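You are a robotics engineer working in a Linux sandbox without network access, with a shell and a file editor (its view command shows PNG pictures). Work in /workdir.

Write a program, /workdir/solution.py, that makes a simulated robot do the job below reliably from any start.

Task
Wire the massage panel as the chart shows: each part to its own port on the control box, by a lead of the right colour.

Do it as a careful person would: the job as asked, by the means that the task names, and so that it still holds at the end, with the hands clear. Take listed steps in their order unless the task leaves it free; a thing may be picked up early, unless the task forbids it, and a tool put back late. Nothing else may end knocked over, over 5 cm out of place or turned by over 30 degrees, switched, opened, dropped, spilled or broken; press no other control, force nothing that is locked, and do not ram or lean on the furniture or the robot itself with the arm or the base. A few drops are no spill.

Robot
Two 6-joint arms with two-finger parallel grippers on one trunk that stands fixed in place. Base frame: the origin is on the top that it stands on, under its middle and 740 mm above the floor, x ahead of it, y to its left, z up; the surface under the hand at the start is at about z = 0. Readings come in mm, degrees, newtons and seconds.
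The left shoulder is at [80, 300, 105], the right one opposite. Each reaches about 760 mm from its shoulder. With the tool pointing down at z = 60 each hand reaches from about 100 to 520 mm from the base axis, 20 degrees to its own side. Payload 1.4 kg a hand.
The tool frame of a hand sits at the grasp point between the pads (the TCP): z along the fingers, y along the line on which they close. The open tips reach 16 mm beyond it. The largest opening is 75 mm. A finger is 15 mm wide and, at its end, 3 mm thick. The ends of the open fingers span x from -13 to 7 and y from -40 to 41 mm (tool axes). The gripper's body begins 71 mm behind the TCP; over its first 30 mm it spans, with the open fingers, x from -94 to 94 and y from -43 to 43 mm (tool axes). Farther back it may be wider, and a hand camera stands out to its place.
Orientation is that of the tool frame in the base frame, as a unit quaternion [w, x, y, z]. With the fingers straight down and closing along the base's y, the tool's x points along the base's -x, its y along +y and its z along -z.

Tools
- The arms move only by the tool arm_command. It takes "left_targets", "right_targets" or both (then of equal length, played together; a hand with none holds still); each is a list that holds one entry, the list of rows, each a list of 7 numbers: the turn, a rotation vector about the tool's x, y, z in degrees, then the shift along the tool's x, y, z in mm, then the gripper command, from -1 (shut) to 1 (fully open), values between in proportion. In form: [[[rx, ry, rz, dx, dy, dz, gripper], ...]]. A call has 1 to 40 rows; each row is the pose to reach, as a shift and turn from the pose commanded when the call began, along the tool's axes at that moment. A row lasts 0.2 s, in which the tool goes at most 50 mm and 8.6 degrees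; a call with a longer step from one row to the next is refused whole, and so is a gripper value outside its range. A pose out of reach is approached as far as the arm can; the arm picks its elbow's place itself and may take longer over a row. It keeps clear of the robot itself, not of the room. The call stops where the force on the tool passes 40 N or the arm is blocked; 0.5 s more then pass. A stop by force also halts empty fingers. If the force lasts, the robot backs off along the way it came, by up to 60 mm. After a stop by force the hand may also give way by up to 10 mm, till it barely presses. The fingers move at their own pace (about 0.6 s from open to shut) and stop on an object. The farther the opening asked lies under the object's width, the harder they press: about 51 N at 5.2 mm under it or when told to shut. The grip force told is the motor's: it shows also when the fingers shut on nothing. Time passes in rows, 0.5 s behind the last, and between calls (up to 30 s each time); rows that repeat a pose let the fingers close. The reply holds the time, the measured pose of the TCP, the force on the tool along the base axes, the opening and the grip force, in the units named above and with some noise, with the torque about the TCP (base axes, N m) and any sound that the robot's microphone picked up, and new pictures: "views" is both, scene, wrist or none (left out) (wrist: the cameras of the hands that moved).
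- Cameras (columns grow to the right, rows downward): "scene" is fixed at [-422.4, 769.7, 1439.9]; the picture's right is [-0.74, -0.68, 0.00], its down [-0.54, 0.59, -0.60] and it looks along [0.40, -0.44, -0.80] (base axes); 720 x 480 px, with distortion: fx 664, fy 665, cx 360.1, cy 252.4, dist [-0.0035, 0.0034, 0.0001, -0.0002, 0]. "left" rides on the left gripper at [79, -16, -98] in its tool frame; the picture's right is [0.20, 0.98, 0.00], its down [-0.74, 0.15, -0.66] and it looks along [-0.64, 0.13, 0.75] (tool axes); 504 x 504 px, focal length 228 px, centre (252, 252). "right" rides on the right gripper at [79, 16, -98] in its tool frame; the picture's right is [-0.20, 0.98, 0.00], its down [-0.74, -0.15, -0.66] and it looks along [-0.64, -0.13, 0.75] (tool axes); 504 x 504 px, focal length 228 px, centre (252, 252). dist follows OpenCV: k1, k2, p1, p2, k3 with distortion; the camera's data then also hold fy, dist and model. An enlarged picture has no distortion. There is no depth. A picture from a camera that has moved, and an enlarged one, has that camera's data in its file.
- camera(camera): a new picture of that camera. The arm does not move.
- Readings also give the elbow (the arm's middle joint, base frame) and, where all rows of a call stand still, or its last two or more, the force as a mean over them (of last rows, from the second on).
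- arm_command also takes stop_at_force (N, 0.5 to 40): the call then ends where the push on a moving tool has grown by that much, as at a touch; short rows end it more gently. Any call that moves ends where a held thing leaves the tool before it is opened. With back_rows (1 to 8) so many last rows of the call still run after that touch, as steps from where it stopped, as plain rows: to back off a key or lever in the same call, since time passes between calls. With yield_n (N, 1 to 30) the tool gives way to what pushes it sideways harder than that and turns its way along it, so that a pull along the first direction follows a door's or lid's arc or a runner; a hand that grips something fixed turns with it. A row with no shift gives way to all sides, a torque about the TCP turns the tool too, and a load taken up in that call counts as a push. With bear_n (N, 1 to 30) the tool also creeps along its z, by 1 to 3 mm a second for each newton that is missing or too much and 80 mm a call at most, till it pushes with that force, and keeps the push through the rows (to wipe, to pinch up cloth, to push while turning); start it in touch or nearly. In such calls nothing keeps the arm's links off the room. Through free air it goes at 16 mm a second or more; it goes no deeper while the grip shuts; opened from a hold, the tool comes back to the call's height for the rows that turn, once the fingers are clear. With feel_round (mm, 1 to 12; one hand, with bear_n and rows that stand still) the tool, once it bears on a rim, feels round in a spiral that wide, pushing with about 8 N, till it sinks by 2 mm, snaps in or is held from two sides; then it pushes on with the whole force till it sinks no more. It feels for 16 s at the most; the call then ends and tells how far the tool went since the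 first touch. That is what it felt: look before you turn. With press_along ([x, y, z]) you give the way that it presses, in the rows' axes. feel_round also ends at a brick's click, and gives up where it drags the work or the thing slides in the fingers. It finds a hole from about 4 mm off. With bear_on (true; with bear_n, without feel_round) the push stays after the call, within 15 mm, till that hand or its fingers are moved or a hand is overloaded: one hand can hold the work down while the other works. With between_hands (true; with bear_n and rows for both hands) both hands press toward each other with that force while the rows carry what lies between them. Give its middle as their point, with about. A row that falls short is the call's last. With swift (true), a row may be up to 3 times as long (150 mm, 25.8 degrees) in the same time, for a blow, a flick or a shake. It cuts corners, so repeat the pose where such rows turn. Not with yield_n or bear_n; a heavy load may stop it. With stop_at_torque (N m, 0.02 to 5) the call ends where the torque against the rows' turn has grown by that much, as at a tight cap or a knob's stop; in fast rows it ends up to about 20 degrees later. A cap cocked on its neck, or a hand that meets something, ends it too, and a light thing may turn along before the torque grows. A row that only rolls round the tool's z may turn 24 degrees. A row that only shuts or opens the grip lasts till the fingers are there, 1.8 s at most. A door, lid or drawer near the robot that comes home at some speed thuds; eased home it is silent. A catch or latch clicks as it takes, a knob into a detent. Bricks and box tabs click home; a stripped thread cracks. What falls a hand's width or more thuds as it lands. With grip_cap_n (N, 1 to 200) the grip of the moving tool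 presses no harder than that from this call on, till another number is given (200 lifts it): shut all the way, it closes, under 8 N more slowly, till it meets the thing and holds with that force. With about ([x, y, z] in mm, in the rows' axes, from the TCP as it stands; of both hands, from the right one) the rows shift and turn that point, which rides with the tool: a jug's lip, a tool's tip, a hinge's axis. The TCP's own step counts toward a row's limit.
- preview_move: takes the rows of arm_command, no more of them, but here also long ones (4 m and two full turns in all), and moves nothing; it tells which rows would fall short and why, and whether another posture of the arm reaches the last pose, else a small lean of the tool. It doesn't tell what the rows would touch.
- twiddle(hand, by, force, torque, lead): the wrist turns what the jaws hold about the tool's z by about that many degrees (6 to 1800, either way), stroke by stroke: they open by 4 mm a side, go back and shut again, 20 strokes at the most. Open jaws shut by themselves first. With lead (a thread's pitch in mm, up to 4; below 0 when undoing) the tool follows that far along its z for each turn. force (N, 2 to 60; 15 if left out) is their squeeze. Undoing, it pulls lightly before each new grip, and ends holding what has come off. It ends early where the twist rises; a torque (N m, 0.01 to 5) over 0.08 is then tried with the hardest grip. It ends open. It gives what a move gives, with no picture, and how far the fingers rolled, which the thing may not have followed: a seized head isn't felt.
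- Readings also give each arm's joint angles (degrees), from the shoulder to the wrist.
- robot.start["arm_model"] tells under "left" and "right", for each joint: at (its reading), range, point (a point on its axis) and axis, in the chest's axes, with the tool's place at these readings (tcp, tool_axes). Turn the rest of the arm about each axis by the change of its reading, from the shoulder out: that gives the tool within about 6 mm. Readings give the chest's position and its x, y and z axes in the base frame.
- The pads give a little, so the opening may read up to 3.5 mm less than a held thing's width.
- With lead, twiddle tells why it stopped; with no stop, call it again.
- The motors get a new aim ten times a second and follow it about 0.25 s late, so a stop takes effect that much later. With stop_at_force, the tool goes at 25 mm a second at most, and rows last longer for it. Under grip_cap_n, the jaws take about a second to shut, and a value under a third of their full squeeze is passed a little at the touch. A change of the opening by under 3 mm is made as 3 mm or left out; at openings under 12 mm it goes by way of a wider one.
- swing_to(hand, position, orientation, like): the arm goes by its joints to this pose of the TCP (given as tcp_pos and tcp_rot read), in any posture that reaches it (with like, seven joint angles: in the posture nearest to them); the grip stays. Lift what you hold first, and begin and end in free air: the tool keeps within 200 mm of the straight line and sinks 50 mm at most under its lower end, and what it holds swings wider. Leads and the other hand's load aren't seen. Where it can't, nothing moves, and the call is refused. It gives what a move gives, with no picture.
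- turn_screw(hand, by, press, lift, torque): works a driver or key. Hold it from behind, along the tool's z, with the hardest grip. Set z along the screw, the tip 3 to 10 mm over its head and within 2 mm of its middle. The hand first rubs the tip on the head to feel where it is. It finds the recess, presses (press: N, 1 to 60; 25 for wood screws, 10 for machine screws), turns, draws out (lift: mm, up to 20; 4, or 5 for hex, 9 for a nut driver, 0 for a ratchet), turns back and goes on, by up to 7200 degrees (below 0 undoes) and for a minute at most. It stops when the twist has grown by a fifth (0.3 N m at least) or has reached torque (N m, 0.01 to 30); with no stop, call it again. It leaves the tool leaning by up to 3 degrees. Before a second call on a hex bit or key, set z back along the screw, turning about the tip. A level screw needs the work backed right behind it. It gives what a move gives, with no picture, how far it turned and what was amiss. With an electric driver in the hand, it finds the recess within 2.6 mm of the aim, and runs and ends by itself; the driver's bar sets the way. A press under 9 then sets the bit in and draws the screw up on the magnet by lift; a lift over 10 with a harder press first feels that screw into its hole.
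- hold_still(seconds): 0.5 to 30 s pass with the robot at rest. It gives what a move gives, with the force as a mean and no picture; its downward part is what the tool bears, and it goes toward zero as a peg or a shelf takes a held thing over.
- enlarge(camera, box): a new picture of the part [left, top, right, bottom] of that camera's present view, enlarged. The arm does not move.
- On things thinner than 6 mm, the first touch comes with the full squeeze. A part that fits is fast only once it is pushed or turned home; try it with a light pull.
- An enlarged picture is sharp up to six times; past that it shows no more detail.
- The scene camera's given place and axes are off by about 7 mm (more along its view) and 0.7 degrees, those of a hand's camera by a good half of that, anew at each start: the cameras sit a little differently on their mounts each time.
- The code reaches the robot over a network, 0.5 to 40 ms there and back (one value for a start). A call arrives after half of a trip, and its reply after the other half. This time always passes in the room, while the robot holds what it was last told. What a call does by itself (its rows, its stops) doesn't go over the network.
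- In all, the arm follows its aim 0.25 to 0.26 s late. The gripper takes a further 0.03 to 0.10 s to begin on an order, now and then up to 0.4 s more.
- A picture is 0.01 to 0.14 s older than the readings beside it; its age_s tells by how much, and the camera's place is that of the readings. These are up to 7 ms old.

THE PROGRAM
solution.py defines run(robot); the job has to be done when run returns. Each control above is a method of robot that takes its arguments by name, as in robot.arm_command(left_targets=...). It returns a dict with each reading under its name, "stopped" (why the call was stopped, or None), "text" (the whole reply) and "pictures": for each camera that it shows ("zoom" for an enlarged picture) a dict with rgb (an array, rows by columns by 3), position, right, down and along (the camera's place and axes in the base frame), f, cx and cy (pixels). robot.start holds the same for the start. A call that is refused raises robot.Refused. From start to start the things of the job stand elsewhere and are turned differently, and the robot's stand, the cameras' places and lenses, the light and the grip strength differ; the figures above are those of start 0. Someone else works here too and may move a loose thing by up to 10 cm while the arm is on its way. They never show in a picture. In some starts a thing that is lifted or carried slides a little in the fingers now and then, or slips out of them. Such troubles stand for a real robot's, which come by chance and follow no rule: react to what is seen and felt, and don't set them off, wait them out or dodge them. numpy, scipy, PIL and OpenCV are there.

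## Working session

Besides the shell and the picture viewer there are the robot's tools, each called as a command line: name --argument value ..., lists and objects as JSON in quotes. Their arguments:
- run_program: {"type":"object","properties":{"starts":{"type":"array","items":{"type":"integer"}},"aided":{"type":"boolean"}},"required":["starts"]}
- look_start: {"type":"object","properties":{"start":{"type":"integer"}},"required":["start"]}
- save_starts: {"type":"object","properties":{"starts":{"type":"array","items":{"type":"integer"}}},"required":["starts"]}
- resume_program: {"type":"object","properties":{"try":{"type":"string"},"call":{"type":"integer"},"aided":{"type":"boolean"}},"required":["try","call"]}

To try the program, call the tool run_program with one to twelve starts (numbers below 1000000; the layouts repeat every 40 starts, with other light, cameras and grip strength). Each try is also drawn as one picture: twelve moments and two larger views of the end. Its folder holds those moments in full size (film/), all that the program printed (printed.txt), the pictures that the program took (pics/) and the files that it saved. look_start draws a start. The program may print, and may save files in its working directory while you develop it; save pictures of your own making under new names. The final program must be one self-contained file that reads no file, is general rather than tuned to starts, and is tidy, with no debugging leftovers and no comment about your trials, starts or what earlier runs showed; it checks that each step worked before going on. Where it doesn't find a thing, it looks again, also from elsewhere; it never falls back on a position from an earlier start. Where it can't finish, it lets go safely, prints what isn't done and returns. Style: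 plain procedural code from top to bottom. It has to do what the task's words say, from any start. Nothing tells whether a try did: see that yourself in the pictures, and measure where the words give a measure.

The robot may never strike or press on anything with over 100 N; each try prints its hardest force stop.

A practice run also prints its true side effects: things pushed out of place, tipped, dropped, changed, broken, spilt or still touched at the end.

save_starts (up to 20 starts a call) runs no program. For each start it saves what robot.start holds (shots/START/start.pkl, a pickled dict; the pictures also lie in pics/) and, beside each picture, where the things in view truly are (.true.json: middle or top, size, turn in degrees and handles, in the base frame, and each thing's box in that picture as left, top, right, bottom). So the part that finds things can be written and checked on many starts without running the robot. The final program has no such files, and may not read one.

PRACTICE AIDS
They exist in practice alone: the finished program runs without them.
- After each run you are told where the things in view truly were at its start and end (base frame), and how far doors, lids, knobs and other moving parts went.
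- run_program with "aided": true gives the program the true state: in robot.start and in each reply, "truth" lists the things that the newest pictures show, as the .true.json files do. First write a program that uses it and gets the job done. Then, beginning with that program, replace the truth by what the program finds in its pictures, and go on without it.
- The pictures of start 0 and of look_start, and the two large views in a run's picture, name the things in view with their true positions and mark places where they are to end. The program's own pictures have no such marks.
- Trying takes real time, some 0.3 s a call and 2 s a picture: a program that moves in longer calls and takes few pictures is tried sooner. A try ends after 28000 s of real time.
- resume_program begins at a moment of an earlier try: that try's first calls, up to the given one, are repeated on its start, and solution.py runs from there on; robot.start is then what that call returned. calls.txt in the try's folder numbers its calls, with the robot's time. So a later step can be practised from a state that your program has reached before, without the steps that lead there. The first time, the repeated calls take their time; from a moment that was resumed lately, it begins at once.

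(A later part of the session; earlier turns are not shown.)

```bash
cd /workdir; cp -r src dev/src_024; cat > src/n.sh <<'EOF'
#!/bin/bash
# n.sh RUN [from to]: short notes
awk -v a=${2:-0} -v b=${3:-99999} '$1>=a && $1<=b' /workdir/runs/$1/notes.txt | grep -v ' ring \| push \| plans \| probe \| fitting \|held {' | sed 's/centre=//g; s/azimuth/az/g; s/the \(left\|right\) tool//; s/stopped in row//' | cut -c1-200
EOF
chmod +x src/n.sh; src/n.sh 024_start14 | grep -v ' gap \| look \| wall \| check'; python3 src/v.py 024_start14 scene 44 800 5 300
```

```text
43 ===== BATT 0 t 63.8
53 pick {(-210.2 -147.7 5.6) az=257.1 pitch=-0.41 fit=1.05} {cost=0.00 az=257.1 tilt=-15 gap=28.0}
86   hop 0 aim (7.0 -2.6 -4.5) tip (7.8 -1.6 2.2) miss (-11.4 4.3) [-0.40 -1.40 8.0]
89   hop 1 aim (-4.3 1.8 -2.3) tip (-3.8 2.6 0.2) miss (2.8 -1.1) [0.60 1.10 4.1]
90 [heard: snap]
90   feel (-3.8 0.5 -11.1) [-1.6 -0.50 24.9] [heard: snap]
94 ===== BATT 1 t 137.5
97 free {(-27.5 -170.1 27.0) az=257.8 pitch=48.9 fit=1.09} right {wall=[(-74.0 -122.8 36.0) 255] az=-135.0 tilt=17 cost=28.0}
99 pick {(-24.4 -166.4 22.8) az=245.2 pitch=31.8 fit=1.05} {cost=0.00 az=245.2 tilt=-15 gap=28.0}
123   hop 0 aim (5.3 5.3 -4.5) tip (6.4 5.9 1.2) miss (-8.9 -7.6) [-2.6 -3.4 16.9]
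126   hop 1 aim (-3.6 -2.3 -3.3) tip (-2.7 -1.5 -1.6) miss (3.7 3.4) [-0.40 -0.60 6.1]
127 [heard: snap]
127   feel (-3.1 -1.9 -12.4) [-6.6 -6.2 27.9] [heard: snap]
134 ===== HAND 0 t 193.4
140 pick {(-170.5 -258.8 5.5) az=181.0 pitch=-1.43 fit=1.00} {cost=0.00 az=181.0 tilt=-15 gap=28.0}
172   hop 0 aim (0.0 7.5 -4.5) tip (-0.5 7.8 1.4) miss (-0.0 -9.6) [-0.90 -1.9 10.4]
175   hop 1 aim (-0.0 -2.1 -3.1) tip (0.5 -1.3 -1.9) miss (0.3 4.0) [-0.60 0.50 3.8]
176 [heard: snap]
176   feel (-1.5 -0.1 -15.6) [-2.5 -6.1 25.6] [heard: snap]
180 ===== HAND 1 t 260.6
184 free {(15.8 204.3 7.0) az=107.9 pitch=4.6 fit=1.08} left {wall=[(-74.0 122.8 36.0) 105] az=152.2 tilt=17 cost=36.1}
186 pick {(15.4 203.9 6.5) az=106.7 pitch=3.1 fit=1.10} {cost=10.0 az=106.7 tilt=-5 gap=28.0}
217   hop 0 aim (6.6 -3.5 -4.5) tip (8.1 -2.2 1.1) miss (-12.1 1.7) [-2.6 3.2 19.5]
220   hop 1 aim (-5.5 -1.8 -3.4) tip (-3.5 -0.5 -2.5) miss (4.3 -1.7) [-0.80 0.80 6.1]
221 [heard: snap]
221   feel (-3.6 0.8 -16.0) [-4.9 5.1 27.8] [heard: snap]
228 ===== M1 0 t 322.9
232 pick {(-171.6 221.2 5.4) az=177.9 pitch=-0.47 fit=0.79} {cost=0.00 az=177.9 tilt=-15 gap=28.0}
264   hop 0 aim (1.3 7.4 -4.5) tip (2.2 7.1 0.0) miss (-3.9 -8.9) [2.1 -0.50 13.5]
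267   hop 1 aim (-2.6 -1.5 -4.5) tip (-1.7 -1.7 -2.9) miss (0.5 3.7) [0.40 -0.50 5.7]
268 [heard: snap]
268   feel (-3.8 -0.2 -11.7) [0.30 -0.90 27.0] [heard: snap]
272 ===== M1 1 t 379.5
276 free {(-22.0 275.4 12.8) az=93.6 pitch=32.6 fit=0.76} left {wall=[(68.5 125.1 36.0) 60] az=74.6 tilt=17 cost=16.9}
278 pick {(-19.7 274.8 5.6) az=108.3 pitch=0.44 fit=0.86} {cost=0.00 az=108.3 tilt=-15 gap=28.0}
303   hop 0 aim (-2.0 -7.2 -4.5) tip (-2.4 -7.4 -0.9) miss (0.8 9.7) [0.40 1.00 10.3]
306   hop 1 aim (-1.2 2.4 -5.4) tip (-1.3 3.1 -4.4) miss (-0.8 -4.5) [2.5 0.20 6.0]
307 [heard: snap]
307   feel (-3.5 1.6 -13.9) [-1.7 3.2 25.5] [heard: snap]
315 ===== M2 0 t 440.7
319 pick {(-150.6 354.2 5.6) az=172.7 pitch=-0.46 fit=0.79} {cost=0.00 az=172.7 tilt=-15 gap=28.0}
357   hop 0 aim (2.6 -7.0 -4.5) tip (5.4 -7.8 3.5) miss (-8.0 13.6) [-0.40 0.50 13.8]
360   hop 1 aim (-5.4 6.5 -1.0) tip (-4.4 7.2 4.0) miss (1.6 -2.1) [0.20 -0.50 10.9]
363   hop 2 aim (-4.1 4.9 -1.0) tip (-2.4 4.0 1.1) miss (1.0 -2.1) [0.20 -1.10 4.2]
364 [heard: snap]
364   feel (-2.9 4.5 -8.2) [-1.9 2.0 25.6] [heard: snap]
368 ===== M2 1 t 511.5
373 free {(5.5 -202.2 5.1) az=242.6 pitch=-0.74 fit=0.85} right {wall=[(74.0 -122.8 36.0) 285] az=-66.8 tilt=17 cost=34.9}
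375 pick {(5.9 -201.7 6.4) az=245.0 pitch=1.28 fit=0.81} {cost=23.0 az=245.0 tilt=-10 gap=19.0}
399   hop 0 aim (-3.0 6.9 -4.5) tip (-2.5 6.0 -1.0) miss (2.4 -7.3) [-0.10 1.00 7.6]
402   hop 1 aim (-0.5 -0.4 -5.5) tip (0.1 -0.9 -4.3) miss (-0.9 2.7) [0.00 -0.20 5.3]
403 [heard: snap]
403   feel (-2.1 -1.5 -14.3) [-2.8 -0.20 26.0] [heard: snap]
412 ===== M3 0 t 576.5
418 pick {(-168.9 -221.0 3.1) az=180.7 pitch=-1.8 fit=0.77} {cost=0.00 az=180.7 tilt=-15 gap=28.0}
451   hop 0 aim (0.0 7.5 -4.5) tip (0.1 6.6 0.2) miss (-1.0 -7.2) [0.10 -0.20 11.4]
454   hop 1 aim (-1.0 0.3 -4.3) tip (-0.9 0.3 -1.0) miss (0.4 0.5) [0.30 0.10 8.7]
455 [heard: snap]
455   feel (-2.5 0.7 -12.2) [-2.5 -4.3 25.0] [heard: snap]
459 ===== M3 1 t 644.3
463 free {(-18.4 213.0 6.1) az=107.7 pitch=1.49 fit=0.82} left {wall=[(-68.5 125.1 36.0) 120] az=119.5 tilt=17 cost=11.9}
465 pick {(-19.0 212.4 4.9) az=106.3 pitch=-0.23 fit=0.90} {cost=10.0 az=106.3 tilt=-5 gap=28.0}
493   hop 0 aim (3.7 -6.5 -4.5) tip (3.2 -5.0 0.9) miss (-6.8 8.1) [-2.2 2.8 20.1]
496   hop 1 aim (-3.1 1.5 -3.6) tip (-3.0 3.1 -2.5) miss (2.3 -3.8) [-0.60 0.50 6.6]
497 [heard: snap]
497   feel (-5.0 2.1 -11.5) [-4.1 4.0 26.7] [heard: snap]
504 ===== HEAT 0 t 705.6
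508 pick {(-170.6 259.1 5.4) az=178.3 pitch=-1.47 fit=1.02} {cost=0.00 az=178.3 tilt=-15 gap=28.0}
522 TROUBLE the plug sits badly in the fingers
532 ===== HEAT 0 t 746.9
538 pick {(-228.5 105.9 13.1) az=205.7 pitch=32.3 fit=0.84} {cost=0.00 az=205.7 tilt=-15 gap=28.0}
573   hop 0 aim (1.3 -7.4 -4.5) tip (-0.0 -7.3 0.4) miss (-0.9 8.9) [0.60 1.40 13.3]
576   hop 1 aim (0.4 1.6 -4.1) tip (0.0 1.2 -2.5) miss (0.8 -3.5) [-2.3 2.2 3.5]
577 [heard: snap]
577   feel (-1.6 0.6 -12.4) [-3.0 5.2 24.8] [heard: snap]
581 ===== HEAT 1 t 810.1
586 free {(-16.9 -169.4 16.0) az=224.9 pitch=-0.93 fit=1.03} right {wall=[(-68.5 -125.1 36.0) 240] az=-103.3 tilt=25 cost=138.8}
588 pick {(-14.1 -166.7 15.0) az=224.2 pitch=-0.02 fit=1.10} {cost=5.0 az=224.2 tilt=-10 gap=28.0}
616   hop 0 aim (1.7 7.3 -4.5) tip (-0.5 6.1 -1.6) miss (-0.4 -5.4) [-3.6 -1.7 2.2]
619   hop 1 aim (1.3 1.9 -6.1) tip (-0.0 0.9 -3.9) miss (1.3 3.1) [-1.10 0.00 4.0]
620 [heard: snap]
620   feel (-1.3 3.2 -15.9) [-4.6 -7.2 25.0] [heard: snap]
629 ===== M4 0 t 877.4
637 pick {(-202.1 -287.4 3.5) az=170.6 pitch=-0.36 fit=0.76} {cost=0.00 az=170.6 tilt=-15 gap=28.0}
667   hop 0 aim (4.8 -5.7 -4.5) tip (5.2 -6.2 0.5) miss (-7.7 9.1) [1.40 0.60 10.3]
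670   hop 1 aim (-2.9 3.4 -4.0) tip (-0.4 4.6 0.8) miss (-2.3 -1.2) [1.5 0.60 10.4]
673   hop 2 aim (-4.8 2.4 -4.0) tip (-3.2 3.2 -2.1) miss (2.0 -2.5) [0.00 -1.7 4.4]
674 [heard: snap]
674   feel (-2.6 0.3 -12.0) [-1.6 0.30 23.4] [heard: snap]
678 ===== M4 1 t 943.2
682 free {(-31.9 -264.7 5.7) az=239.4 pitch=-6.0 fit=0.82} right {wall=[(-68.5 -125.1 36.0) 240] az=-133.2 tilt=17 cost=6.9}
684 pick {(-30.8 -263.2 4.7) az=241.2 pitch=0.07 fit=0.81} {cost=0.00 az=241.2 tilt=-15 gap=28.0}
714   hop 0 aim (5.1 5.5 -4.5) tip (5.3 6.3 2.1) miss (-9.9 -9.8) [-3.8 -3.3 19.0]
717   hop 1 aim (-4.8 -4.4 -2.4) tip (-3.7 -4.1 -0.1) miss (1.9 2.7) [-1.6 0.00 5.0]
718 [heard: snap]
718   feel (-5.0 -4.1 -10.7) [-5.2 -2.4 26.7] [heard: snap]
```

View /workdir/pics/m.png

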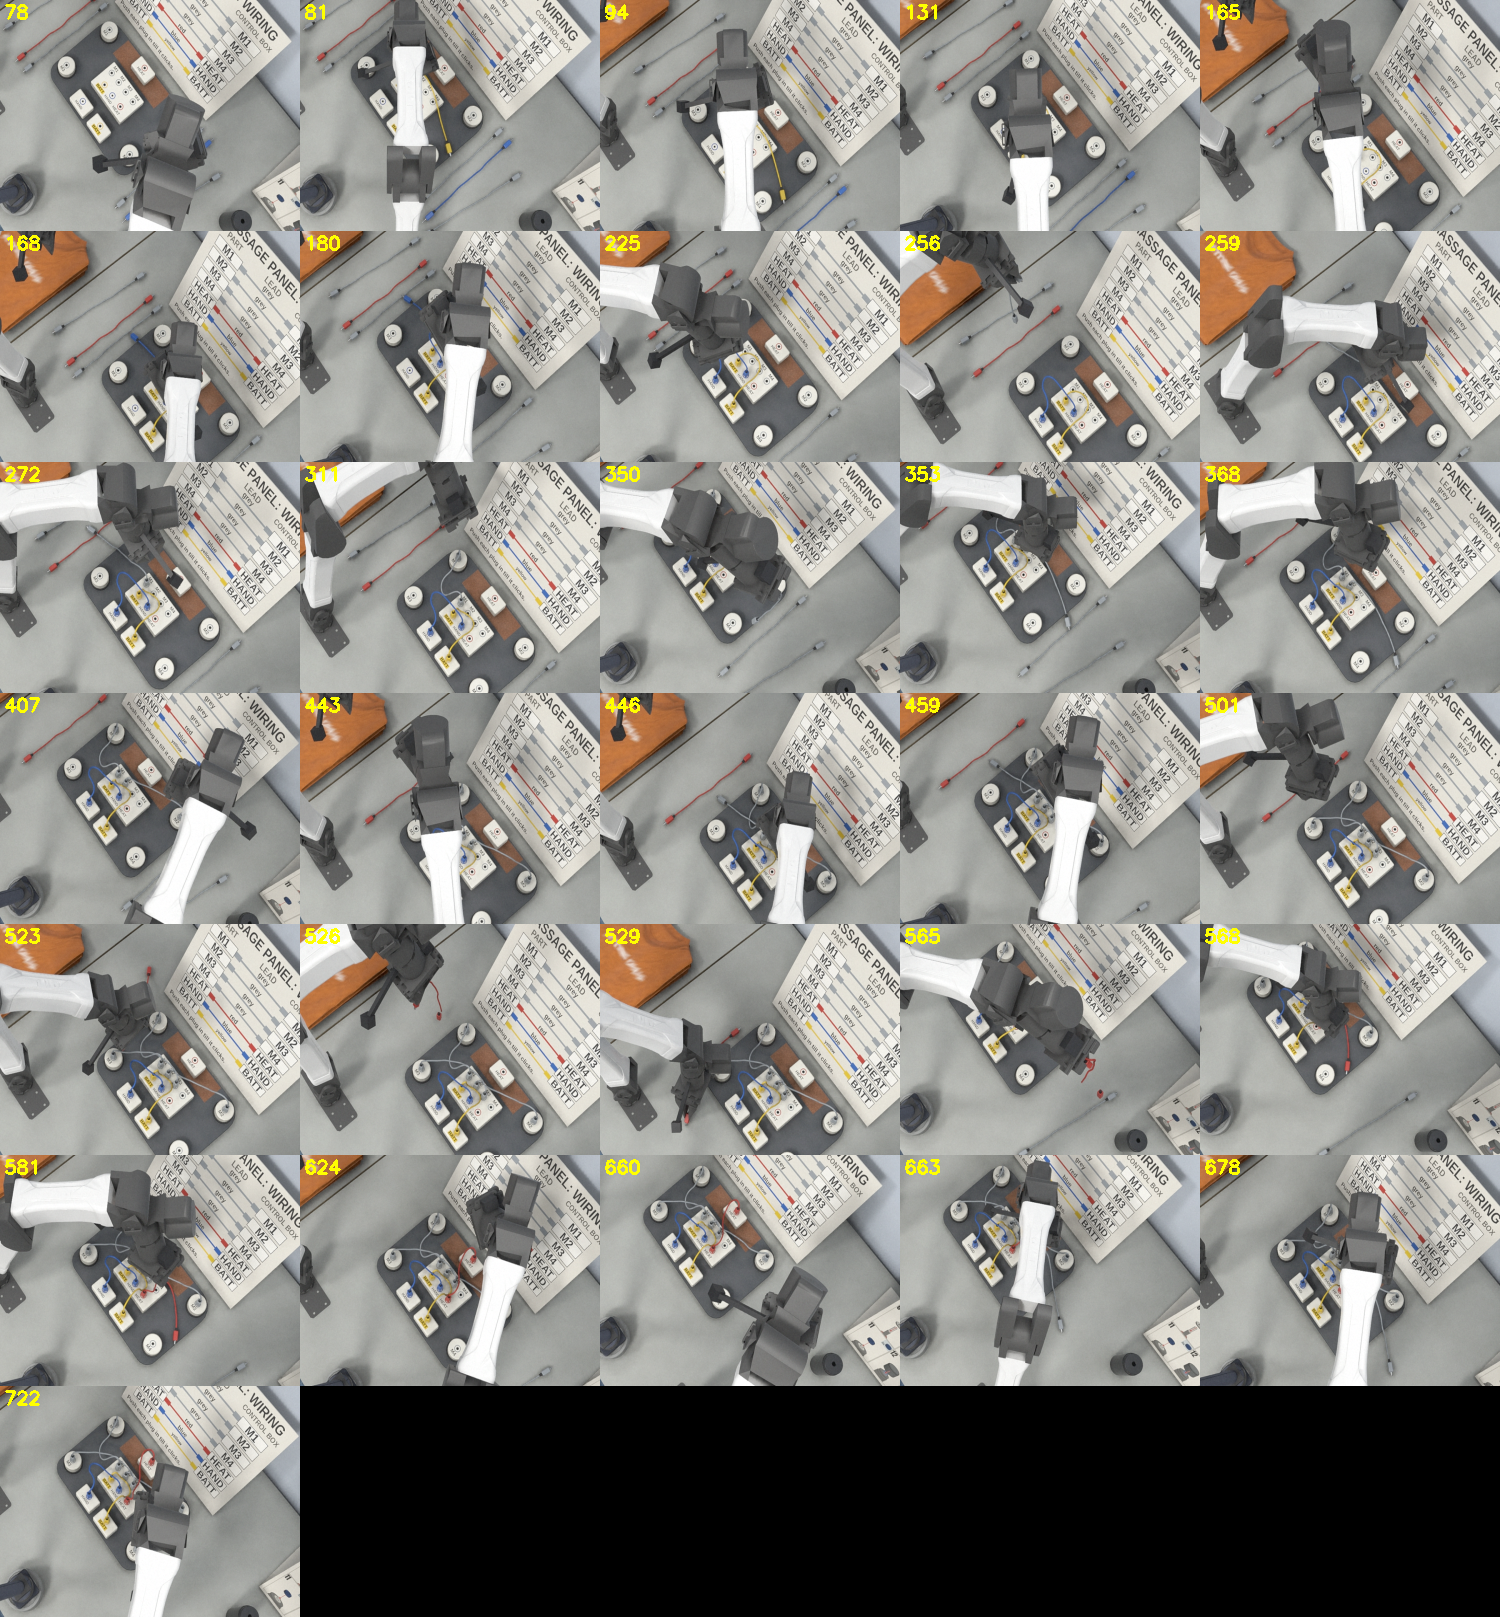

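```bash
cd /workdir; wc -l src/*; cat src/mk; cat src/p1*
```

```text
   70 src/dbg.py
   33 src/lay.py
    7 src/mk
    3 src/n.sh
   26 src/off.py
  332 src/p1.py
  248 src/p2.py
  269 src/p3.py
  475 src/p4.py
   16 src/t.py
   19 src/v.py
   14 src/w.py
   16 src/x1.py
   26 src/x2.py
 1554 total
#!/bin/bash
# mk [peek 0/1] [run call]
cd /workdir/src; cat p1.py p2.py p3.py p4.py dbg.py > ../solution.py
echo "PEEKING=${1:-0}" >> ../solution.py
if [ -n "$2" ]; then echo "RESUME=('$2',$3)"; else echo "RESUME=None"; fi >> ../solution.py
echo "LIMIT=${LIMIT:-4}" >> ../solution.py
python3 -m py_compile ../solution.py
"""Wire the massage panel: each part to its own port on the control box.

Lengths are in mm and angles in degrees. Once the panel has been found, places are given in
its frame: the origin on the table under its middle, x away from the robot, z up.
"""
from types import SimpleNamespace

import cv2
import numpy as np
from scipy.optimize import least_squares
from scipy.spatial.transform import Rotation

# The panel and its chart: lead colour, port on the box, socket on the part.
WIRING = {
    "BATT": ("yellow", (-25, 36), (-101, -40)),
    "HAND": ("blue", (-25, 0), (-101, 40)),
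    "M1": ("grey", (11, 48), (80, 145)),
    "M2": ("grey", (11, 16), (80, -145)),
    "M3": ("grey", (11, -16), (-80, 145)),
    "HEAT": ("red", (-25, -36), (95, 0)),
    "M4": ("grey", (11, -48), (-80, -145)),
}
# The side of the panel (left 1, right -1) on which the search for a lead begins.
USUAL_SIDE = {"red": 1, "blue": -1}
PANEL_TOP, SOCKET_TOP, MOTOR_RADIUS = 10.0, 36.0, 23.0
SOCKETS = np.array([(*xy, SOCKET_TOP) for _, *ends in WIRING.values() for xy in ends])
MOTORS = [np.array([x, y, SOCKET_TOP]) for x in (-80, 80) for y in (-145, 145)]
# Rounded blocks as seen from above: middle, half length and width without the rounding, radius, top.
BLOCKS = [((-6, 0), (86, 143), 40, PANEL_TOP), ((-8, 0), (44, 66), 0, SOCKET_TOP),
          ((89, 0), (20, 30), 0, SOCKET_TOP), ((-107, 0), (20, 70), 0, SOCKET_TOP),
          *((motor[:2], (0, 0), MOTOR_RADIUS, SOCKET_TOP) for motor in MOTORS)]
CHART_FOOT, CHART_HALF_WIDTH = 150.0, 225.0

# The arms: link lengths, joint ranges, and the hand's shape in tool axes.
UPPER_ARM, FOREARM, ELBOW_BEND, WRIST_LINK = 264.0, 252.3, 13.77, 74.0
WRIST_TO_TCP = np.array([44.0, 0.0, 166.4])
JOINT_LOW = np.array([-145, -88, 25, -88, -88, -118])
JOINT_HIGH = np.array([145, 118, 175, 88, 88, 118])
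PAD = np.array([-2.5, 0.0, 10.5])
HAND_SHAPE = np.array([(x, side * y, z) for side in (-1, 1) for x, y, z in (
    (7, 20, -10), (-26, 20, -4), (-45, 25, -25), (-70, 30, -38), (-97, 35, -48), (7, 35, -50),
    (-94, 43, -71), (-30, 43, -71), (30, 43, -71), (86, 28, -97), (99, 28, -113),
    (86, 0, -97), (-97, 0, -60), (-85, 35, -190), (10, 35, -190))])
# Likely size of an arm's errors: joint zeros, place of its base, turn and shift of its camera.
ERROR_SPREAD = np.array([2, .4, .6, 3, 3, 3, 15, 15, 6, .4, .4, .4, 4, 4, 4])
# Heights of the pads: over the seated plugs, over the wired leads, and with a whole lead hanging.
LOW_HEIGHT, SAFE_HEIGHT, CARRY_HEIGHT = 108.0, 210.0, 300.0
OPEN_GAP, NARROW_GAP = 28.0, 19.0
UP = np.array([0.0, 0.0, 1.0])


# ---------------------------------------------------------------- geometry

def unit(v):
    return np.asarray(v, float) / np.linalg.norm(v)


def wrap(angle):
    return (angle + 180) % 360 - 180


def heading(azimuth):
    return np.array([np.cos(np.radians(azimuth)), np.sin(np.radians(azimuth)), 0.0])


def azimuth_of(v):
    return np.degrees(np.arctan2(v[1], v[0]))


def span(a, b):
    """Distance between two places as seen from above."""
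    return np.hypot(a[0] - b[0], a[1] - b[1])


def at_height(point, z):
    return np.array([point[0], point[1], z], float)


def turn(axis, angle):
    """Rotation about the x (0), y (1) or z (2) axis."""
    i, j = (axis + 1) % 3, (axis + 2) % 3
    R = np.eye(3)
    R[i, i] = R[j, j] = np.cos(np.radians(angle))
    R[j, i] = np.sin(np.radians(angle))
    R[i, j] = -R[j, i]
    return R


def from_rotvec(v):
    return cv2.Rodrigues(np.radians(np.asarray(v, float)))[0]


def to_rotvec(R):
    return Rotation.from_matrix(R).as_rotvec(degrees=True)


def pose(R, p):
    T = np.eye(4)
    T[:3, :3], T[:3, 3] = R, p
    return T


def invert(T):
    return pose(T[:3, :3].T, -T[:3, :3].T @ T[:3, 3])


def apply(T, points):
    return np.asarray(points, float) @ T[:3, :3].T + T[:3, 3]


def hand_pose(point, azimuth, tilt, held=PAD):
    """Tool pose that has the tool's point `held` at `point`.

    The fingers point down, the camera stands toward `azimuth`, and `tilt` lowers the camera.
    """
    R = turn(2, azimuth) @ turn(1, tilt) @ turn(0, 180)
    return pose(R, np.asarray(point, float) - R @ held)


def ground(points, border=0.0):
    """Height of the panel and its parts under the points, each part widened by `border`."""
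    height = np.zeros(points.shape[:-1])
    for middle, half, radius, top in BLOCKS:
        outside = np.linalg.norm((abs(points[..., :2] - middle) - half).clip(0), axis=-1)
        height = np.where(outside <= radius + border, top, height)
    return height


def clearance(job, T):
    """Room between the hand, fingertips apart, and the panel, the seated plugs and the chart."""
    points = apply(T, HAND_SHAPE)
    height = ground(points, 6)
    for socket in job.seated:
        over_plug = np.linalg.norm(points[:, :2] - socket, axis=1) < 18
        height[over_plug & (HAND_SHAPE[:, 2] < -20)] = SOCKET_TOP + 28
    to_chart = np.maximum(CHART_FOOT + .15 * points[:, 2] - points[:, 0],
                          np.abs(points[:, 1]) - CHART_HALF_WIDTH)
    return min((points[:, 2] - height).min(), to_chart.min())


# ---------------------------------------------------------------- kinematics

def forward(q, side):
    swivel = turn(2, q[0])
    last = swivel @ turn(1, q[1] + q[2] + q[3])
    wrist = ([60, 300 * side, 105] + 20 * swivel[:, 0]
             + UPPER_ARM * swivel @ turn(1, q[1])[:, 2]
             + FOREARM * swivel @ turn(1, q[1] + q[2] - ELBOW_BEND)[:, 2]
             + WRIST_LINK * last[:, 2])
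    R = last @ turn(0, -q[4]) @ turn(2, q[5])
    return pose(R, wrist + R @ WRIST_TO_TCP)


def inverse(T, side):
    """Joint angles for a tool pose; out of reach, the elbow comes out beyond its range."""
    wrist = T[:3, 3] - T[:3, :3] @ WRIST_TO_TCP - [60, 300 * side, 105]
    swivel = azimuth_of(wrist)
    R = turn(2, -swivel) @ T[:3, :3]
    pitch = np.degrees(np.arctan2(R[0, 2], R[2, 2])) % 360
    yaw = np.degrees(np.arcsin(np.clip(R[1, 2], -1, 1)))
    roll = azimuth_of((turn(0, yaw) @ turn(1, -pitch) @ R)[:, 0])
    out = np.hypot(*wrist[:2]) - 20 - WRIST_LINK * np.sin(np.radians(pitch))
    up = wrist[2] - WRIST_LINK * np.cos(np.radians(pitch))
    cosine = (out ** 2 + up ** 2 - UPPER_ARM ** 2 - FOREARM ** 2) / (2 * UPPER_ARM * FOREARM)
    bend = np.arccos(np.clip(cosine, -1, 1))
    shoulder = np.degrees(np.arctan2(out, up) - np.arctan2(
        FOREARM * np.sin(bend), UPPER_ARM + FOREARM * np.cos(bend)))
    elbow = np.degrees(bend) + ELBOW_BEND
    return np.array([swivel, shoulder, elbow, pitch - shoulder - elbow, yaw, roll])


def read_joints(reply, name, side):
    a = reply[name + "_joint angles"]
    return np.array([-side * a[0], a[1], a[3], a[4], side * (a[5] - 90), -side * a[6]])


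def true_pose(arm, joints, error):
    """Where the tool really is at these joint readings."""
    T = forward(joints + error[:6], arm.side)
    T[:3, 3] += error[6:9]
    return T


def joints_for(arm, T):
    """The joint readings at which the tool really is at T."""
    return inverse(pose(T[:3, :3], T[:3, 3] - arm.error[6:9]), arm.side) - arm.error[:6]


def reach(arm, T):
    """How many degrees the tightest joint has to spare at T."""
    q = joints_for(arm, T)
    return min((q - JOINT_LOW).min(), (JOINT_HIGH - q).min())


def base_of(arm):
    return np.array([60, 300 * arm.side, 0]) + arm.error[6:9]


def tool_now(arm):
    return true_pose(arm, read_joints(arm.reply, arm.name, arm.side), arm.error)


def eased_pose(arm, point, azimuth, tilt):
    """Like hand_pose, but leaned outward and turned back as far as the wrist needs."""
    outward = unit((point - base_of(arm)) * [1, 1, 0])
    lean = 0.0
    for _ in range(60):
        R = from_rotvec(lean * np.cross(outward, UP)) @ hand_pose(point, azimuth, tilt)[:3, :3]
        T = pose(R, point - R @ PAD)
        q = joints_for(arm, T)
        if q[3] > JOINT_HIGH[3] - 1 or q[2] < JOINT_LOW[2] + 3:
            lean += 1.5
        elif abs(q[5]) > JOINT_HIGH[5] - 1:
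            azimuth -= 1.5 * np.sign(wrap(azimuth - azimuth_of(-outward)))
        else:
            break
    return T


# ---------------------------------------------------------------- moving

def new_arm(robot, name):
    side = 1 if name == "left" else -1
    tool = forward(read_joints(robot.start, name, side), side)
    lens = robot.start["pictures"][name]
    return SimpleNamespace(robot=robot, name=name, side=side, reply=robot.start, aim=tool, grip=1.0,
                           lens=lens, mount=invert(tool) @ camera_pose(lens), error=np.zeros(15),
                           usual=np.zeros(15), views=[], fingertips=[], table=None, held=None)


def reading(arm, what):
    return arm.reply[arm.name + "_" + what]


def forget_aim(arm):
    """Go on from where the tool has got to, instead of from where it was sent."""
    arm.aim = forward(read_joints(arm.reply, arm.name, arm.side), arm.side)


def send_rows(arm, rows, **options):
    rows = [[float(v) for v in row] + [arm.grip] for row in rows]
    arm.reply = arm.robot.arm_command(**{arm.name + "_targets": [rows]}, **options)


def move(arm, *poses, step=30.0, **options):
    """Take the tool through the poses, by at most `step` a row."""
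    path = [arm.aim]
    for T in poses:
        start, goal = path[-1], forward(joints_for(arm, T), arm.side)
        change = invert(start) @ goal
        spin, shift = to_rotvec(change[:3, :3]), change[:3, 3]
        count = int(max(np.linalg.norm(shift) / step, np.linalg.norm(spin) / 8)) + 1
        path += [start @ pose(from_rotvec(spin * k / count), shift * k / count)
                 for k in range(1, count + 1)]
    for first in range(1, len(path), 20):
        changes = [invert(arm.aim) @ T for T in path[first:first + 20]]
        send_rows(arm, [[*to_rotvec(D[:3, :3]), *D[:3, 3]] for D in changes], **options)
        arm.aim = arm.aim @ changes[-1]
        if arm.reply["stopped"]:
            forget_aim(arm)
            raise RuntimeError(arm.reply["stopped"])


def settle(arm, T, tolerance=.6):
    """Bring the tool to T in free air, making up for the give of the joints."""
    for _ in range(3):
        forget_aim(arm)
        move(arm, T, step=15)
        if np.linalg.norm(tool_now(arm)[:3, 3] - T[:3, 3]) < tolerance:
            break


def set_gap(arm, gap):
    arm.grip = 2 * gap / 75 - 1
    send_rows(arm, [[0] * 6] * 2, grip_cap_n=200)


def squeeze(arm, force=200):
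    arm.grip = -1.0
    send_rows(arm, [[0] * 6] * 3, grip_cap_n=force)


def stance(arm):
    """Where the pads are now, with the hand's azimuth and tilt."""
    T = tool_now(arm)
    azimuth = azimuth_of(np.cross(UP, T[:3, 1]))
    return apply(T, PAD), azimuth, -np.degrees(np.arcsin(T[2, 0]))


def twist(arm, point, azimuth):
    """How far the hand is turned from the middle of the wrist's range."""
    return wrap(azimuth - azimuth_of(base_of(arm) - point))


def between(arm, start, goal, share):
    """A stance on the way from one to another, turning the way that the wrist allows."""
    point = start[0] + share * (goal[0] - start[0])
    turned = (1 - share) * twist(arm, *start[:2]) + share * twist(arm, *goal[:2])
    return point, azimuth_of(base_of(arm) - point) + turned, start[2] + share * (goal[2] - start[2])


def glide(arm, *stances, step=35.0):
    """Move through (point, azimuth, tilt) stances in straight lines."""
    forget_aim(arm)
    here, poses = stance(arm), []
    for goal in stances:
        turned = max(abs(twist(arm, *goal[:2]) - twist(arm, *here[:2])), abs(goal[2] - here[2]))
        count = int(max(np.linalg.norm(goal[0] - here[0]) / (.9 * step), turned / 6)) + 1
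        poses += [eased_pose(arm, *between(arm, here, goal, k / count)) for k in range(1, count + 1)]
        here = goal
    move(arm, *poses, step=step)


def travel(arm, goal, height=SAFE_HEIGHT, step=35.0):
    """Go up, across and down to a stance."""
    glide(arm, *[(at_height(point, max(point[2], height)), azimuth, tilt)
                 for point, azimuth, tilt in (stance(arm), goal)], goal, step=step)


def park(arm):
    point = base_of(arm) + 270 * heading(30 * arm.side) + 230 * UP
    if np.linalg.norm(stance(arm)[0] - point) > 30:
        travel(arm, (point, 180 + 30 * arm.side, 15))


def take_turn(job, arm):
    """Get the other arm out of the way."""
    if job.busy is not arm:
        park(job.busy)
        job.busy = arm
```

```bash
cd /workdir; cat src/p2*
```

```text
# ---------------------------------------------------------------- pictures

def camera_pose(data):
    u, _, v = np.linalg.svd(np.stack([data["right"], data["down"], data["along"]], axis=1))
    return pose(u @ v, data["position"])


def true_mount(arm, error):
    return pose(from_rotvec(error[9:12]) @ arm.mount[:3, :3], arm.mount[:3, 3] + error[12:15])


def take_picture(arm, around=None, zoom=1.0):
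    """A picture of the hand's camera, enlarged around a point if one is given."""
    if around is None:
        data = arm.robot.camera(camera=arm.name)["pictures"][arm.name]
    else:
        size = arm.lens["rgb"].shape[0]
        x, y, z = apply(invert(tool_now(arm) @ true_mount(arm, arm.error)), around)
        middle = np.array([arm.lens["cx"], arm.lens["cy"]]) + arm.lens["f"] * np.array([x, y]) / z
        width = int(size / zoom)
        left, top = (int(v) for v in np.clip(middle - width / 2, 0, size - width))
        box = [left, top, left + width, top + width]
        data = arm.robot.enlarge(camera=arm.name, box=box)["pictures"]["zoom"]
    joints = inverse(camera_pose(data) @ invert(arm.mount), arm.side)
    tool = true_pose(arm, joints, arm.error)
    return SimpleNamespace(rgb=np.asarray(data["rgb"], np.float32), f=data["f"], joints=joints,
                           centre=np.array([data["cx"], data["cy"]]) - .5, tool=tool,
                           camera=tool @ true_mount(arm, arm.error))


def project(picture, points, camera=None):
    p = apply(invert(picture.camera if camera is None else camera), points)
    return picture.centre + picture.f * p[..., :2] / np.maximum(p[..., 2:], 1e-3)


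def on_level(picture, pixels, z):
    """The places at height z that the pixels show."""
    xy = (np.asarray(pixels, float) - picture.centre) / picture.f
    rays = np.concatenate([xy, np.ones_like(xy[..., :1])], axis=-1) @ picture.camera[:3, :3].T
    eye = picture.camera[:3, 3]
    return eye + rays * (z - eye[2]) / np.minimum(rays[..., 2:], -1e-3)


def sample(picture, image, points):
    pixels = project(picture, points).astype(np.float32).clip(-9, 9999)
    return cv2.remap(image, pixels, None, cv2.INTER_LINEAR, borderMode=cv2.BORDER_REPLICATE)


def top_view(picture, corner, size, grain):
    """The picture as seen from above on the level of `corner`; rows run along x."""
    x, y = np.mgrid[0:size[0]:grain, 0:size[1]:grain]
    pixels = project(picture, np.stack([x, y, 0 * x], axis=-1) + corner).astype(np.float32)
    return cv2.remap(picture.rgb, pixels.clip(-9, 9999), None, cv2.INTER_CUBIC)


def features(picture, blur):
    """Per pixel, the log of the brightness, of red over blue, and of green over the other two."""
    smooth = cv2.GaussianBlur(picture.rgb, (0, 0), blur)
    red, green, blue = np.log(smooth + 8).transpose(2, 0, 1)
    return np.dstack([np.log(smooth.max(axis=2) + 8), red - blue, green - (red + blue) / 2])


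def stance_for(place, azimuth, tilt, held):
    """The stance that has the tool's point `held` at `place`."""
    return apply(hand_pose(place, azimuth, tilt, held), PAD), azimuth, tilt


def viewing(arm, target, distance, azimuth, tilt, past=(40, 0, 25)):
    """The stance in which the camera sees the target beyond the tool's point `past`."""
    eye = arm.mount[:3, 3]
    return stance_for(target, azimuth, tilt, eye + distance * unit(past - eye))


# ---------------------------------------------------------------- panel and calibration

def find_holes(picture, middle, size):
    """Places of the empty sockets around `middle`: dark holes in a ring on white."""
    grain, half = .5, 21
    corner = at_height(np.asarray(middle[:2]) - np.asarray(size) / 2, SOCKET_TOP)
    view = top_view(picture, corner, size, grain)
    offsets = np.mgrid[-half:half + 1, -half:half + 1]
    out = np.hypot(*offsets) * grain
    pattern = (1 - (out < 2.6) - .5 * (abs(out - 7.5) < 1)).astype(np.float32)
    match = cv2.matchTemplate(view.min(axis=2), cv2.GaussianBlur(pattern, (0, 0), 1.5),
                              cv2.TM_CCOEFF_NORMED)
    bright, holes = view.max(axis=2), []
    for peak in np.argwhere((match == cv2.dilate(match, np.ones((15, 15)))) & (match > .6)):
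        centre = peak + float(half)
        for _ in range(4):
            patch = cv2.getRectSubPix(bright, out.shape, (centre[1], centre[0]))
            white = np.median(patch[abs(out - 5.1) < .6])
            weight = np.clip(.8 * white - patch, 0, None) * (out < 4.6)
            centre += (offsets * weight).sum(axis=(1, 2)) / (weight.sum() + 1e-6)
        if patch[half, half] < .75 * white and np.percentile(patch[abs(out - 4.8) < .4], 8) > .7 * white:
            holes.append(corner + [*(centre * grain), 0])
    return np.array(holes).reshape(-1, 3)


def find_ring(picture, socket):
    """Where the picture shows a socket, by the ring around it, which may be partly hidden."""
    image = np.log(cv2.GaussianBlur(picture.rgb.min(axis=2), (0, 0), 1.5) + 8)
    spokes = np.array([heading(azimuth) for azimuth in range(0, 360, 6)])
    centre = socket
    for width, grain in ((9, .4), (.6, .1)):
        centres = centre + np.pad(np.mgrid[-width:width:grain, -width:width:grain].reshape(2, -1).T,
                                  ((0, 0), (0, 1)))
        inner, first, second, outer = (sample(picture, image, centres[:, None] + radius * spokes)
                                       for radius in (6.25, 7.1, 8.3, 9.15))
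        edges = np.minimum(inner - first, outer - second).clip(0)
        scores = (edges / (edges + .2)).mean(axis=1)
        centre = centres[scores.argmax()]
    note('   ring',centre-socket,scores.max())
    return centre if scores.max() > .15 else socket


def camera_from_sockets(picture, holes):
    """The camera's pose in the panel's frame and the number of sockets that agree on it."""
    if len(holes) < 5:
        return None, 0
    seen, known = holes[:, 0] + 1j * holes[:, 1], SOCKETS[:, 0] + 1j * SOCKETS[:, 1]
    a, b, c, d = np.indices((len(seen), len(seen), len(known), len(known))).reshape(4, -1)
    with np.errstate(all="ignore"):
        scale = (seen[a] - seen[b]) / (known[c] - known[d])
    fits = (a < b) & (abs(scale - 1) < .25) & (abs(known[c] - known[d]) > 50)
    placed = seen[a[fits], None] + scale[fits, None] * (known - known[c[fits], None])
    misses = abs(placed[:, :, None] - seen)
    pixels, best = project(picture, holes), (None, 0)
    for guess in np.argsort(-np.exp(-(misses.min(axis=2) / 5) ** 2).sum(axis=1))[:4]:
        used, partner = misses[guess].min(axis=1) < 6, misses[guess].argmin(axis=1)
        start = picture.camera[:3, 3] + (SOCKETS - holes[partner])[used].mean(axis=0)
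        x = np.zeros(6)

        def camera(x):
            return pose(from_rotvec(x[:3]) @ picture.camera[:3, :3], start + x[3:])

        def residual(x):
            off = project(picture, SOCKETS[used], camera(x)) - pixels[partner[used]]
            return np.r_[off.ravel() / .2, x[:3] / 3, x[3:] / 15]

        for limit in (6, 3, 1):
            if used.sum() >= 4:
                x = least_squares(residual, x, loss="soft_l1").x
                off = np.linalg.norm(project(picture, SOCKETS, camera(x))[:, None] - pixels, axis=2)
                used, partner = off.min(axis=1) < limit, off.argmin(axis=1)
        if used.sum() > best[1]:
            best = camera(x), used.sum()
    return best


def fit_errors(arm):
    """Fit the arm's errors to all its views of the panel and of its own fingertips."""
    def residual(error):
        parts, mount = [(error - arm.usual) / ERROR_SPREAD], true_mount(arm, error)
        for joints, camera in arm.views:
            off = invert(camera) @ true_pose(arm, joints, error) @ mount
            parts += [(apply(off, 170 * UP) - 170 * UP) / .6, to_rotvec(off[:3, :3]) / .25]
        for point, ray in arm.fingertips:
            p = apply(invert(mount), point)
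            parts.append((p[:2] - ray * p[2]) / .15)
        return np.concatenate(parts)

    arm.error = least_squares(residual, arm.error, loss="soft_l1", x_scale=ERROR_SPREAD).x


def learn_from_panel(arm):
    picture = take_picture(arm)
    camera, count = camera_from_sockets(picture, find_holes(picture, (0, 0), (320, 420)))
    if count >= 7:
        arm.views.append((picture.joints, camera))
        fit_errors(arm)


def learn_from_fingertips(arm):
    """Find the fingertips in the picture, each opening serving as the other's background."""
    shots, found, offsets = [], [], []
    for gap in (50, 20):
        set_gap(arm, gap)
        picture = take_picture(arm, apply(tool_now(arm), PAD), 3)
        shots.append((reading(arm, "finger_gap"), picture,
                      cv2.GaussianBlur(picture.rgb.max(axis=2), (0, 0), 1)))
    for (gap, picture, image), (_, _, behind) in zip(shots, shots[::-1]):
        for side in (-1, 1):
            tip = np.array([4.3, side * (gap / 2 + 1.6), 16])
            expected, below = project(picture, apply(picture.tool, [tip, tip - 10 * UP]))
            near = np.hypot(*(np.indices(image.shape)[::-1] - expected[:, None, None])) < 50
            changed = near & (image < .8 * behind)
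            if changed.sum() < 150:
                return False
            finger = changed & (image < .5 * (behind + np.median(image[changed])))
            finger = cv2.morphologyEx(finger.astype(np.uint8), cv2.MORPH_OPEN, np.ones((3, 3)))
            _, labels, stats, _ = cv2.connectedComponentsWithStats(finger)
            if len(stats) < 2:
                return False
            pixels = np.argwhere(labels == 1 + stats[1:, 4].argmax())[:, ::-1]
            along = unit(expected - below)
            depth = pixels @ along
            end = pixels[depth > depth.max() - 4].mean(axis=0)
            end += along * (depth.max() - end @ along)
            found.append((tip, (end - picture.centre) / picture.f))
            offsets.append(end - expected)
    if np.ptp(offsets, axis=0).max() > 14:
        return False
    arm.fingertips = found
    arm.table = np.median(features(picture, 2)[:len(image) // 2], axis=(0, 1))
    fit_errors(arm)
    return True


def find_panel(job):
    """Look over the table for the pattern of sockets, and make the panel's frame the world's."""
    for arm, x, y in ((arm, x, y) for x in (390, 300) for y in (80, 380) for arm in job.arms):
        take_turn(job, arm)
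        target = np.array([x, y * arm.side, SOCKET_TOP])
        azimuth = azimuth_of(base_of(arm) - target)
        travel(arm, viewing(arm, target, 270, azimuth, 15))
        picture = take_picture(arm)
        camera, count = camera_from_sockets(picture, find_holes(picture, target, (500, 600)))
        if count >= 8:
            shift = -apply(picture.camera @ invert(camera), SOCKET_TOP * UP)[:2]
            for each in job.arms:
                each.usual[6:8] = each.error[6:8] = shift
            arm.views.append((picture.joints, camera))
            fit_errors(arm)
            return True
    return False


def calibrate(job, arm):
    """Learn an arm's errors by looking at the panel from several sides."""
    base = base_of(arm)
    if span(base, (0, 0)) > 600:
        return False
    take_turn(job, arm)
    target = 30 * unit(base) + SOCKET_TOP * UP
    for swing, tilt, distance in ((0, 10, 240), (-55, 30, 230), (-100, 10, 210), (-50, -5, 190),
                                  (10, 30, 220), (55, 0, 200), (100, 20, 220)):
        azimuth = azimuth_of(base) + swing
        travel(arm, viewing(arm, target, distance, azimuth, tilt), 130)
        learn_from_panel(arm)
    for x, y in ((-150, 290), (-60, 290), (-210, 60), (-210, 200), (0, 330)):
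        table = np.array([x, y * np.sign(base[1]), 0])
        azimuth = azimuth_of(base - table)
        travel(arm, viewing(arm, table, 260, azimuth, -10, PAD), 130)
        if learn_from_fingertips(arm):
            return len(arm.views) >= 3
    return False
```

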